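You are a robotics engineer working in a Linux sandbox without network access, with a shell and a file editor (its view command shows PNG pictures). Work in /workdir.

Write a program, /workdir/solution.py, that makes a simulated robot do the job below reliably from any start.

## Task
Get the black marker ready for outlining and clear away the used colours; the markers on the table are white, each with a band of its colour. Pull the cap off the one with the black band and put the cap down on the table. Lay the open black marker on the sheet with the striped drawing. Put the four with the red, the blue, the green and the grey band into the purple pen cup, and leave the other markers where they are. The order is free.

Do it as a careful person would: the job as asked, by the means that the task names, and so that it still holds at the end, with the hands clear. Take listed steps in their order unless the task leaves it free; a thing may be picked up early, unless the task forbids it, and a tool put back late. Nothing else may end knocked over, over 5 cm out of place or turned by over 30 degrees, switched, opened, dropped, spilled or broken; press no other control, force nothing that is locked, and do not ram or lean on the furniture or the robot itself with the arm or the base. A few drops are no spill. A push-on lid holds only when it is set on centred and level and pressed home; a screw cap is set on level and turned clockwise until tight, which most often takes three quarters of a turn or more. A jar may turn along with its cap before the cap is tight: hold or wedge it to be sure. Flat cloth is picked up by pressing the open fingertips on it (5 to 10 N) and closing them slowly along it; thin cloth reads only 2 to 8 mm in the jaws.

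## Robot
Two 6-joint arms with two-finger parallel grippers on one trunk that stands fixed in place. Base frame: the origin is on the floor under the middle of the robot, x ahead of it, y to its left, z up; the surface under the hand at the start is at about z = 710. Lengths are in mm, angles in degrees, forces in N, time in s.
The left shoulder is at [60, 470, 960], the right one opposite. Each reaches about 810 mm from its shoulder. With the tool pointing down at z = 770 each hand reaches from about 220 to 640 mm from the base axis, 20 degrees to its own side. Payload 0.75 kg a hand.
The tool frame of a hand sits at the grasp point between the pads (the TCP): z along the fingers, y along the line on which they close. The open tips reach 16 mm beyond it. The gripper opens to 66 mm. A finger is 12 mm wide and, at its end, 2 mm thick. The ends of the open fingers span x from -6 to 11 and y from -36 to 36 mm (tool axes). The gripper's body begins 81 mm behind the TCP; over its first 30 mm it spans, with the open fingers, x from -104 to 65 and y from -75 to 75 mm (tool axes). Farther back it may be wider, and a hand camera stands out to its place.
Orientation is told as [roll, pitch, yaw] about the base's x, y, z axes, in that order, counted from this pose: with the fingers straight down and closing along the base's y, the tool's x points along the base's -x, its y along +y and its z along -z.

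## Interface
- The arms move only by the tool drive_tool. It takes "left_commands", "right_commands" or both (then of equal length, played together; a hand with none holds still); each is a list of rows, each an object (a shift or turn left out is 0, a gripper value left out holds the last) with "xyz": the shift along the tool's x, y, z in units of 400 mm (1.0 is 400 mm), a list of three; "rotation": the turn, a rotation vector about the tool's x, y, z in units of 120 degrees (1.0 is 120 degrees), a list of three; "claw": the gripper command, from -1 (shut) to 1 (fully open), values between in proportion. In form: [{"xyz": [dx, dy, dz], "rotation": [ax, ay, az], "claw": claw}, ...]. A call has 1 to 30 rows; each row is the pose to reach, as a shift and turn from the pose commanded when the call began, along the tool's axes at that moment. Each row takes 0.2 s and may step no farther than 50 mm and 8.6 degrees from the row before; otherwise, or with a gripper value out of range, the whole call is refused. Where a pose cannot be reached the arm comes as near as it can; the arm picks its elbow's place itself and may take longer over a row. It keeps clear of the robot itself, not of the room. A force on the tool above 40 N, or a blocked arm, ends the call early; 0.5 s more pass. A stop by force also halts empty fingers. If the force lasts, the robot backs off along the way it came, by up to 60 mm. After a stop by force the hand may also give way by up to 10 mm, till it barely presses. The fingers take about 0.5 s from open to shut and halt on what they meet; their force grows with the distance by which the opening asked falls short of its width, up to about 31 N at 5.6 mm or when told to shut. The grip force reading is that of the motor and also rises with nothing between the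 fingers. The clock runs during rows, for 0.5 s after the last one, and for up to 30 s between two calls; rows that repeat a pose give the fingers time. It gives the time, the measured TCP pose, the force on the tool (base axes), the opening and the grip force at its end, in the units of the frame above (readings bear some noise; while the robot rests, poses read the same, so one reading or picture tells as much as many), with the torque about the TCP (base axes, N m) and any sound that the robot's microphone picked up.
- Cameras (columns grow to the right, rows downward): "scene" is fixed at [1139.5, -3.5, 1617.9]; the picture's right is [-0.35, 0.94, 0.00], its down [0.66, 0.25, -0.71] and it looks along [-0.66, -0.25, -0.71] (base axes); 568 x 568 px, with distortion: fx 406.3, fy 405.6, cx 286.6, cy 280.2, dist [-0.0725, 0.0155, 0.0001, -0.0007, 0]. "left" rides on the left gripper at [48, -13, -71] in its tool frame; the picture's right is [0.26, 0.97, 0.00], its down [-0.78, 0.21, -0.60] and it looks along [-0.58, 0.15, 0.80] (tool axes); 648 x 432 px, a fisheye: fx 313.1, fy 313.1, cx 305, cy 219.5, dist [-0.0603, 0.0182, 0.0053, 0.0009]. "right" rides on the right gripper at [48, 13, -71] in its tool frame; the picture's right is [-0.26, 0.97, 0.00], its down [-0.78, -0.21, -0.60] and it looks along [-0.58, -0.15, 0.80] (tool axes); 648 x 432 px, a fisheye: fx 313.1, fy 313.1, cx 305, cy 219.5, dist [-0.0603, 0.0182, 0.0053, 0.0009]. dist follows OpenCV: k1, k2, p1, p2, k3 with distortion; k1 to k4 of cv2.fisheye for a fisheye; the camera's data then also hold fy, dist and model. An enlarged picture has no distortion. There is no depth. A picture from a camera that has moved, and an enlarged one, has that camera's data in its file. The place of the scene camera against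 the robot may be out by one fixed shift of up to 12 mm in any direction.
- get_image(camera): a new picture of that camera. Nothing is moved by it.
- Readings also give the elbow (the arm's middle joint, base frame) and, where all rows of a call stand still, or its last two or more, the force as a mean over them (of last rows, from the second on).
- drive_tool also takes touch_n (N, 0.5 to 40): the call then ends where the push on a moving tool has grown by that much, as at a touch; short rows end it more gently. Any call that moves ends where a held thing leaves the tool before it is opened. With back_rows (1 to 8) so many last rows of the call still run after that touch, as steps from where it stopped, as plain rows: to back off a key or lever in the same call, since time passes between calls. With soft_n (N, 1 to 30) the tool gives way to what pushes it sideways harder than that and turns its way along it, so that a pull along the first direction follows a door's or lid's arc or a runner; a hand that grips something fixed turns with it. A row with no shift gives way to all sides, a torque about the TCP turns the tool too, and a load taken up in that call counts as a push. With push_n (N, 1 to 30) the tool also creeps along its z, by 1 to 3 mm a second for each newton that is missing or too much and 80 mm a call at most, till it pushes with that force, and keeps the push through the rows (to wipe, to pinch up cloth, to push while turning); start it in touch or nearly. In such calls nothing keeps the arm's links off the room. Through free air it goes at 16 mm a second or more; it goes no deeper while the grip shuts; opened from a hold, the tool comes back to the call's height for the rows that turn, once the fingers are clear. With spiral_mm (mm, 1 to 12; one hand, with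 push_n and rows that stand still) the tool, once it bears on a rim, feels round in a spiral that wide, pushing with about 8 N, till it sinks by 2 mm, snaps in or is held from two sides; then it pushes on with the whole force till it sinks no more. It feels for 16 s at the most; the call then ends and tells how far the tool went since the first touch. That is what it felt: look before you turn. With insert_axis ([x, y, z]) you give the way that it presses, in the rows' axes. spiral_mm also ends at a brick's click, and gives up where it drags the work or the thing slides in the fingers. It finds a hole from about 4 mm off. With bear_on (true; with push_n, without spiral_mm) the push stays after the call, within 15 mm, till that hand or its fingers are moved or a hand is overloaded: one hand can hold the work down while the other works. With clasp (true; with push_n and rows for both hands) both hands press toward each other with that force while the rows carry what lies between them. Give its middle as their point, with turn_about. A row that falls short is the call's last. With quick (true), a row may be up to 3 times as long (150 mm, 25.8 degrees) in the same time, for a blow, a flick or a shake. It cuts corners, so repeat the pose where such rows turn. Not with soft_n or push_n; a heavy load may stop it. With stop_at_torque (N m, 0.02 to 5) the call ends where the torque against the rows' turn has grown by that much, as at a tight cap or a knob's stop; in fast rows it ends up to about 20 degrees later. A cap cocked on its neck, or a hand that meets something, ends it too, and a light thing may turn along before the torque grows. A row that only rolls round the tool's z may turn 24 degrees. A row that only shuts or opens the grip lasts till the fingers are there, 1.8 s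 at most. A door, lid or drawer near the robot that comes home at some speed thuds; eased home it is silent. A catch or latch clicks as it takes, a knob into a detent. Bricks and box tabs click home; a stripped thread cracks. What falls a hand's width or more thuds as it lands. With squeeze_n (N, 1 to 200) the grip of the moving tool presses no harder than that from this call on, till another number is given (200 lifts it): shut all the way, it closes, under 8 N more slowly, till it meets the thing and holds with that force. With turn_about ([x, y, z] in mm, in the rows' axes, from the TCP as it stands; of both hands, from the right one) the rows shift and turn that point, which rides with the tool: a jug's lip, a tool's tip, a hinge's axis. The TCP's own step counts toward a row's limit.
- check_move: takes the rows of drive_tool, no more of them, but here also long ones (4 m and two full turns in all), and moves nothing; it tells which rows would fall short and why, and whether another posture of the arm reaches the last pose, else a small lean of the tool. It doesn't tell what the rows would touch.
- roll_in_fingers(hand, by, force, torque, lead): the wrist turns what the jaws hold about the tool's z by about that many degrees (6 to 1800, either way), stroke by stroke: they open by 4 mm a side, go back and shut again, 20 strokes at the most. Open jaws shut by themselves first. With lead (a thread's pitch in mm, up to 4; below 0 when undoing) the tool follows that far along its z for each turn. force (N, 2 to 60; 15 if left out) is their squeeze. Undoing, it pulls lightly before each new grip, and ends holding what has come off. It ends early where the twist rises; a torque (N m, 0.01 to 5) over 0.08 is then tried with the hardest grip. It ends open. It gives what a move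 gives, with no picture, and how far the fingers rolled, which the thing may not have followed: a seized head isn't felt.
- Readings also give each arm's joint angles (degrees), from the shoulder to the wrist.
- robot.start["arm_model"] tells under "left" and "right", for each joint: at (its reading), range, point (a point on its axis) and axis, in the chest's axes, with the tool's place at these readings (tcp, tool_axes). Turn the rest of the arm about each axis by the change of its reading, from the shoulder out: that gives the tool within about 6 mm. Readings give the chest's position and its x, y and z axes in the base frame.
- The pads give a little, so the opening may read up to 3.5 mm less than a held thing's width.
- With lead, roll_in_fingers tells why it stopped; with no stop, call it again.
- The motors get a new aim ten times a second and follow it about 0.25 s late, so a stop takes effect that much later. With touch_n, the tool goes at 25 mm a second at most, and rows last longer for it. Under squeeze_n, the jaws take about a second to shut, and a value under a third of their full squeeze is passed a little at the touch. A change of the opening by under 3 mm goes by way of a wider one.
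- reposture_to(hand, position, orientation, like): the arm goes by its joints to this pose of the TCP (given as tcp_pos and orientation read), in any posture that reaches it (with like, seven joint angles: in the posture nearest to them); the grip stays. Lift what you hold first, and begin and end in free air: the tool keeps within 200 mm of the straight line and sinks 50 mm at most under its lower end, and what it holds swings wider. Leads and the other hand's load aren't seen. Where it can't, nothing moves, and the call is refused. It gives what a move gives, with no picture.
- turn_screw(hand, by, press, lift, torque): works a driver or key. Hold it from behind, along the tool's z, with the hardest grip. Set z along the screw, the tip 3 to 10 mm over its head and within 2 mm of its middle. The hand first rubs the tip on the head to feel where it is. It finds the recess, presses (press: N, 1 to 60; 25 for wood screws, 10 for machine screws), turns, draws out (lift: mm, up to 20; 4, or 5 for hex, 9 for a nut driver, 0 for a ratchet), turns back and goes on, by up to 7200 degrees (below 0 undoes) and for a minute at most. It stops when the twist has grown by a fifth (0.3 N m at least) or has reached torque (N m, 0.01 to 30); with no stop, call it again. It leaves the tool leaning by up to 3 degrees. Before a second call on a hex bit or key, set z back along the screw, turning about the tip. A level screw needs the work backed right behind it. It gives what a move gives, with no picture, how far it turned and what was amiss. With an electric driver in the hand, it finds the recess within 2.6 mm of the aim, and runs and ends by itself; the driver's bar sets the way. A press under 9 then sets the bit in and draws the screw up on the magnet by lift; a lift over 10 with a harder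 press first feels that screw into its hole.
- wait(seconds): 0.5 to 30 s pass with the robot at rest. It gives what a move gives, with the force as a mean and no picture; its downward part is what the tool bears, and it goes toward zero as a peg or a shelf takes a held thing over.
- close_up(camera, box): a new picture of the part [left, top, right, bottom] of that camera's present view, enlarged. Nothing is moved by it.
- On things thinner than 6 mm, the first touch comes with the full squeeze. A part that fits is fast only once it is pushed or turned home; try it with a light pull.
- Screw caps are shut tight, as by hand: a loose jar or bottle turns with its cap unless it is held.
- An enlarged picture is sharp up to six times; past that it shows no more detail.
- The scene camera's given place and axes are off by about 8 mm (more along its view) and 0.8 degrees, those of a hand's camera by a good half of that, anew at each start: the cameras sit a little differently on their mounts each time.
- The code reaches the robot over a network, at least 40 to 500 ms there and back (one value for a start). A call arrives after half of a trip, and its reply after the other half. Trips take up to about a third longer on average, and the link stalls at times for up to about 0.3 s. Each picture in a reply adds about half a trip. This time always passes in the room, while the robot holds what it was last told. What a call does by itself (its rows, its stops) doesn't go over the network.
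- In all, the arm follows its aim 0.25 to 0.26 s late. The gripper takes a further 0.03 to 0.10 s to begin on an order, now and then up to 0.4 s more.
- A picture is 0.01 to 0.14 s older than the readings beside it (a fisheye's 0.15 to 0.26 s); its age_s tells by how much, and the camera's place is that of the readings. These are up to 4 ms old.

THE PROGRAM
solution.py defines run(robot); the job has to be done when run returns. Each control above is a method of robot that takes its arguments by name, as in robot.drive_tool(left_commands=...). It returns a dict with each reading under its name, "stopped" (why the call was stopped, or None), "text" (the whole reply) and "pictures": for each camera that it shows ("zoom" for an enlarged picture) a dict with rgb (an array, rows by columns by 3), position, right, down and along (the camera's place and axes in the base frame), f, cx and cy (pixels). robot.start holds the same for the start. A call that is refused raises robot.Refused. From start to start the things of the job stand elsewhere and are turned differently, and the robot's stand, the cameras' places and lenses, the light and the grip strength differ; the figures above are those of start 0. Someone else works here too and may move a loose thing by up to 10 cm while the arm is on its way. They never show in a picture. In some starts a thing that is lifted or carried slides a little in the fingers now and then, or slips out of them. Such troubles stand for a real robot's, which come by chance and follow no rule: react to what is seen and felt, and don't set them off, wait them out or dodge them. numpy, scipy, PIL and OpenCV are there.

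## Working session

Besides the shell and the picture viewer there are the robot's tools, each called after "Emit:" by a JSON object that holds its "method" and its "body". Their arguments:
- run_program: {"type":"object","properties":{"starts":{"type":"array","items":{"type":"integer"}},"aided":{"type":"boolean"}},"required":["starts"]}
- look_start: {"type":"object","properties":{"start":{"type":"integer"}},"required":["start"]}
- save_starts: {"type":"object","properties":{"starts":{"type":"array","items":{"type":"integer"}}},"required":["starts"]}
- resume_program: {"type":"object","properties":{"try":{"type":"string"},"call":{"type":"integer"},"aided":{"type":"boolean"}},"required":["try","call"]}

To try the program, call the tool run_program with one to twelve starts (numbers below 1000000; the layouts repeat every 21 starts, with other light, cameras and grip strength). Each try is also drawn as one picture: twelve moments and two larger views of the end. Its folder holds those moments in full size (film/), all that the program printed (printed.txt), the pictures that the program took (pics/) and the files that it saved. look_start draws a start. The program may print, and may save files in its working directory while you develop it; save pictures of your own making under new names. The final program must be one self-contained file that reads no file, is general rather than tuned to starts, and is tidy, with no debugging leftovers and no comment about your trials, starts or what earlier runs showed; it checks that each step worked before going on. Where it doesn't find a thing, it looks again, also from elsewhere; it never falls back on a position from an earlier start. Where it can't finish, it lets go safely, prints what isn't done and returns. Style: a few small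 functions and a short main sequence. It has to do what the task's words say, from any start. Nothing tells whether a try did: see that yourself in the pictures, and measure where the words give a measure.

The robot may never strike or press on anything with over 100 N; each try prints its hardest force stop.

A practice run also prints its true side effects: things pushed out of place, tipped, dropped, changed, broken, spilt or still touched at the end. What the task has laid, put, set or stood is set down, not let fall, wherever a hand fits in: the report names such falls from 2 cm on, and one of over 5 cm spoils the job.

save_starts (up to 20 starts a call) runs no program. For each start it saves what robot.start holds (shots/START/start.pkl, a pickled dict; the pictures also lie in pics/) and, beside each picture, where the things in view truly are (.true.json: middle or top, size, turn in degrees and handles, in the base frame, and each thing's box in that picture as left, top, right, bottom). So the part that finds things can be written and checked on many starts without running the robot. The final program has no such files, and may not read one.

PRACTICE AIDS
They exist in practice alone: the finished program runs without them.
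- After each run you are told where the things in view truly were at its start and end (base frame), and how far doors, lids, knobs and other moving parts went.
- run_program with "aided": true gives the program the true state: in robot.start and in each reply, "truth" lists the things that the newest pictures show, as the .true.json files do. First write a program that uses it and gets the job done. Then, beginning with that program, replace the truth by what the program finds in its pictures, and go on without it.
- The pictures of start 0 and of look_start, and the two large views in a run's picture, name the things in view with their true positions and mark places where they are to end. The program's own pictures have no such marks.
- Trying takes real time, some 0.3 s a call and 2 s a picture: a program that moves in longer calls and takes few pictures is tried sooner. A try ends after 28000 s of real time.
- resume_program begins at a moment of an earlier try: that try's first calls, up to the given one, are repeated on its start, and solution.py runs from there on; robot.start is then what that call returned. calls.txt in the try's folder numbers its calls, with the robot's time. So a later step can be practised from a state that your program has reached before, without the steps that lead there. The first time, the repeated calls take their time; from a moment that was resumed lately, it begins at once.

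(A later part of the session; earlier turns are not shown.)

View /workdir/pics/end0.png

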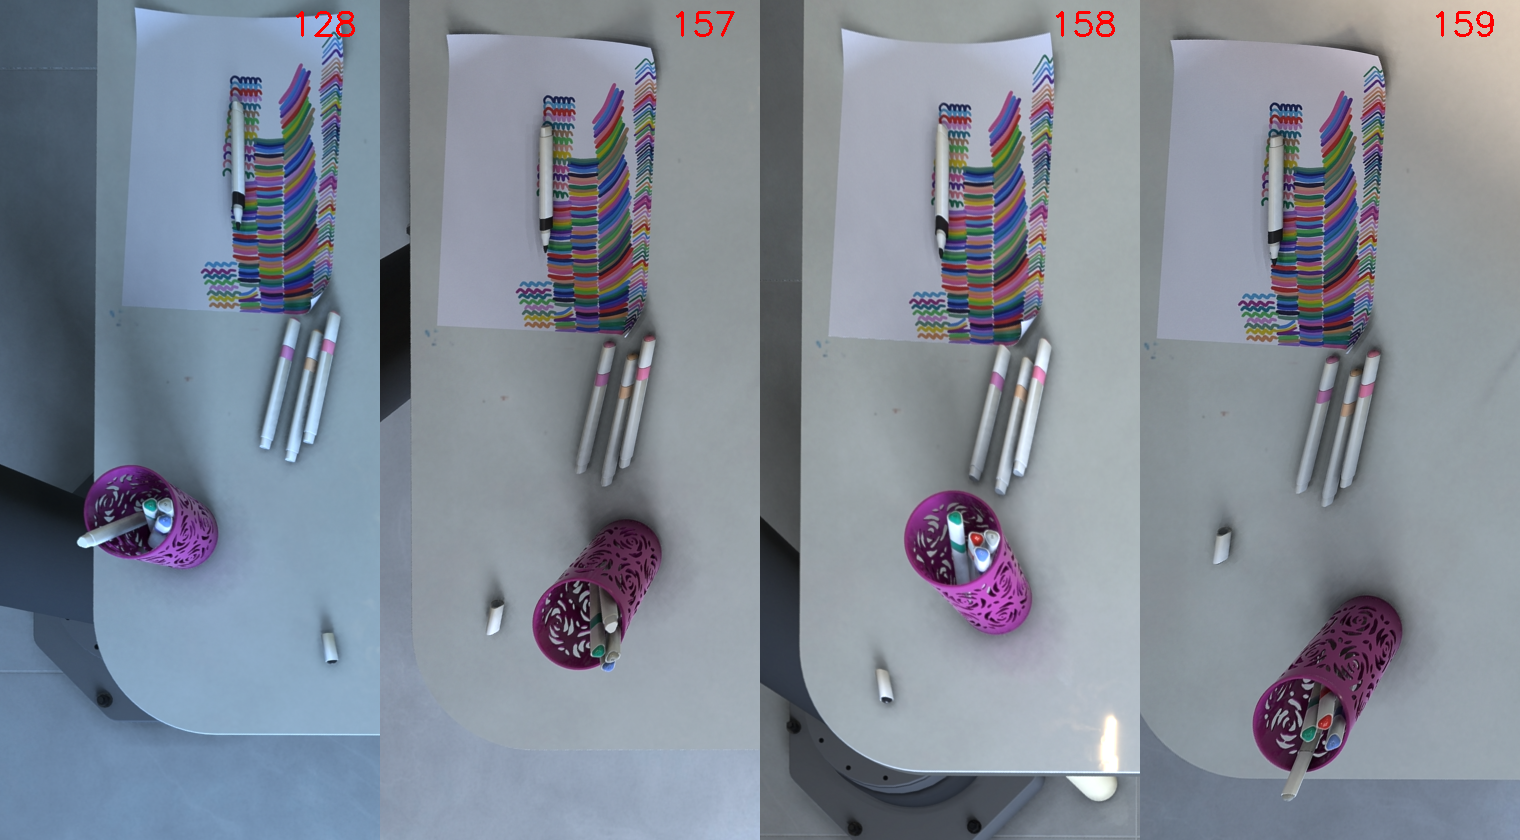

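View /workdir/pics/end1.png

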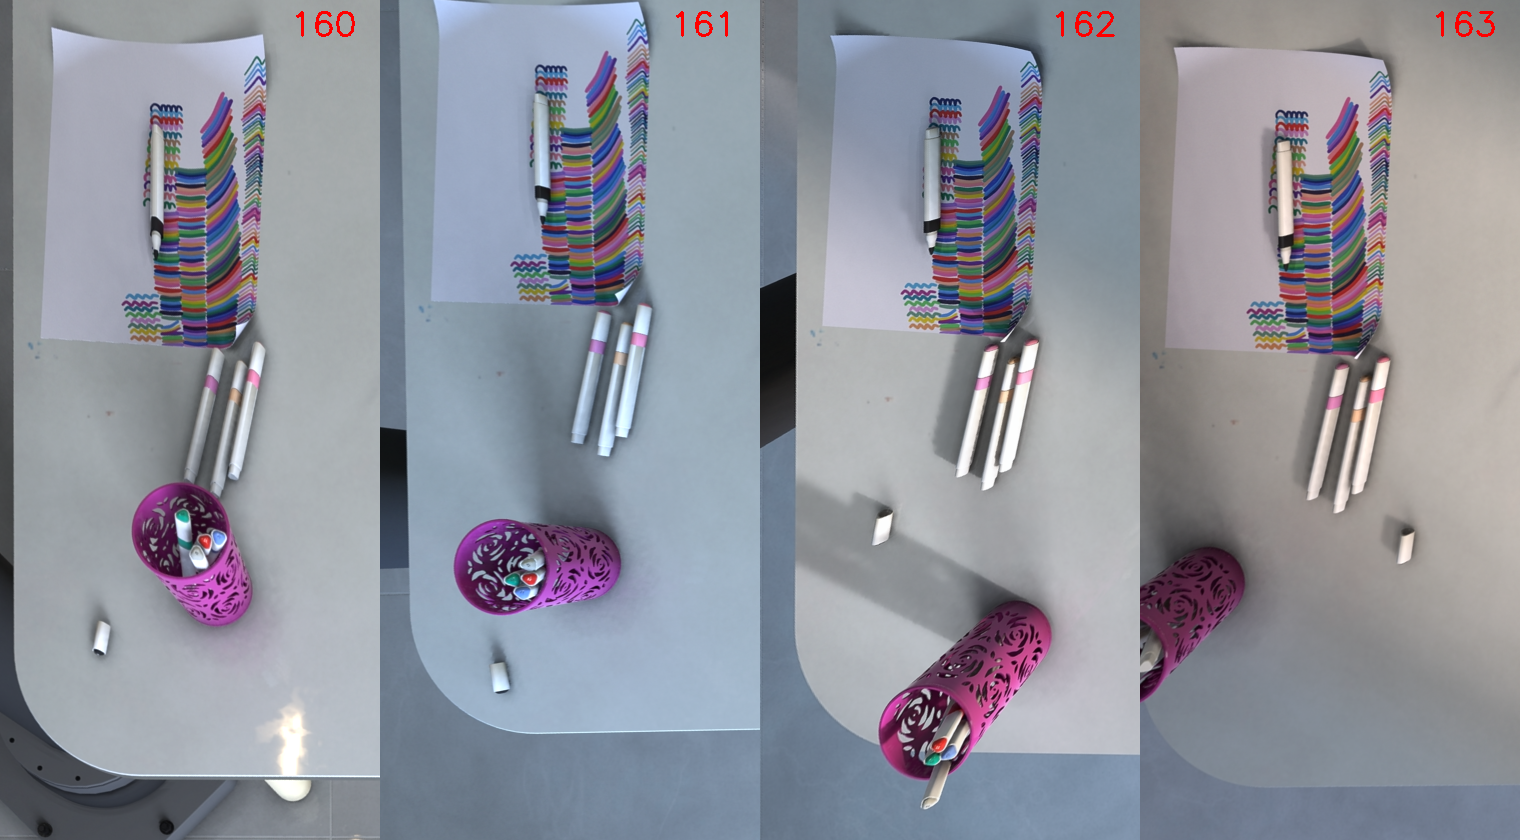

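View /workdir/pics/end2.png

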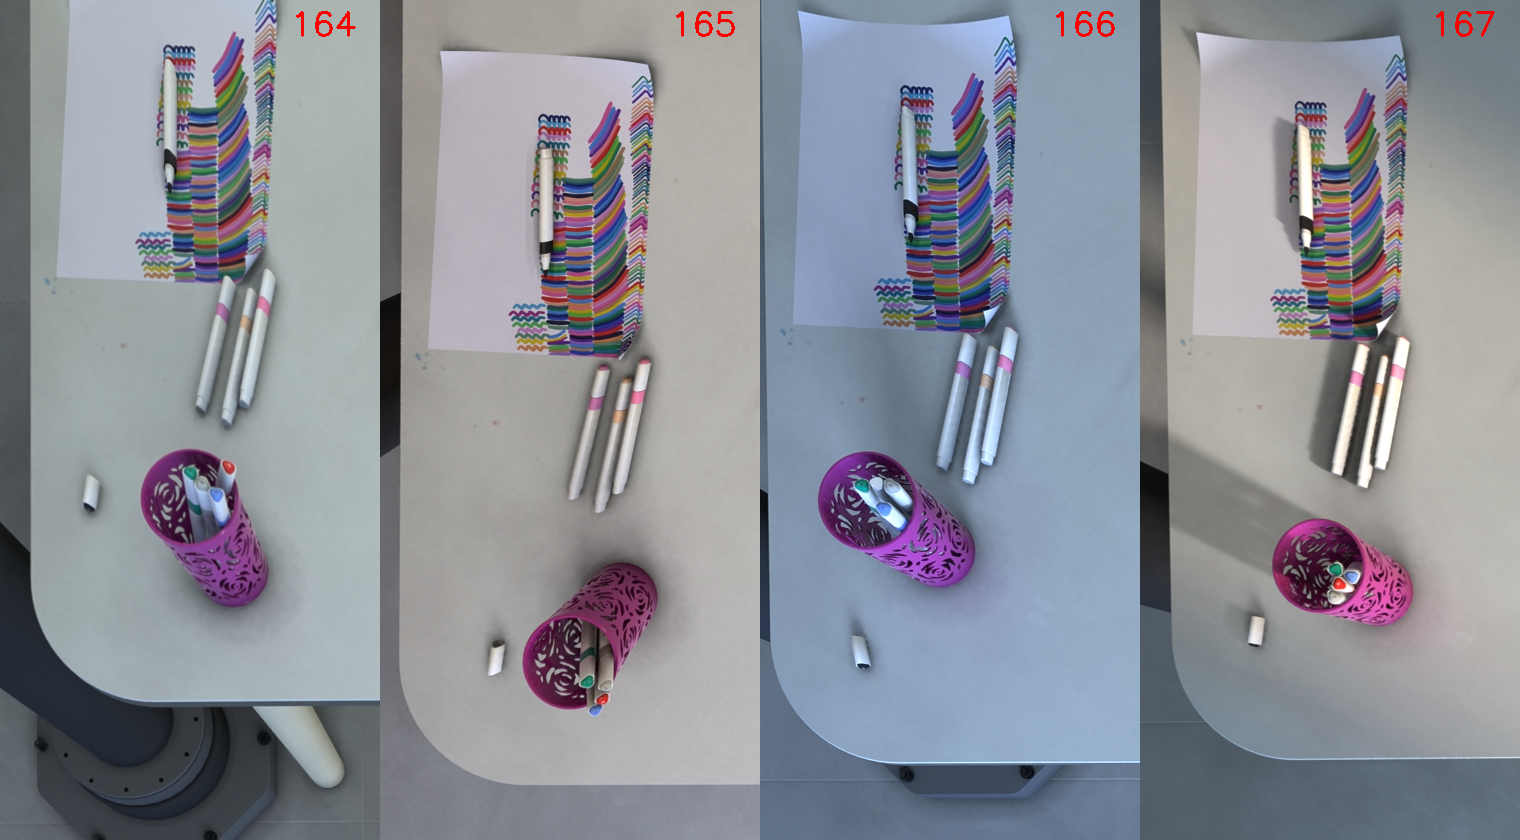

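```bash
cd /workdir; cmp solution.py runs/026_start167/solution.py && cmp solution.py runs/025_start145/solution.py && echo "same file as run"; grep -nE "open\(|pickle|truth|note\(|snap\(|imwrite|TODO|start [0-9]" solution.py; grep -n "print(" solution.py; grep -c slipped runs/02[56]_*/printed.txt | grep -v ":0"
```

```text
same file as run
1194:            print(trouble)
1208:    print('Not done: ' + '; '.join(steps) if steps else 'The job is done.')
runs/025_start149/printed.txt:1
runs/025_start152/printed.txt:2
runs/026_start166/printed.txt:1
```

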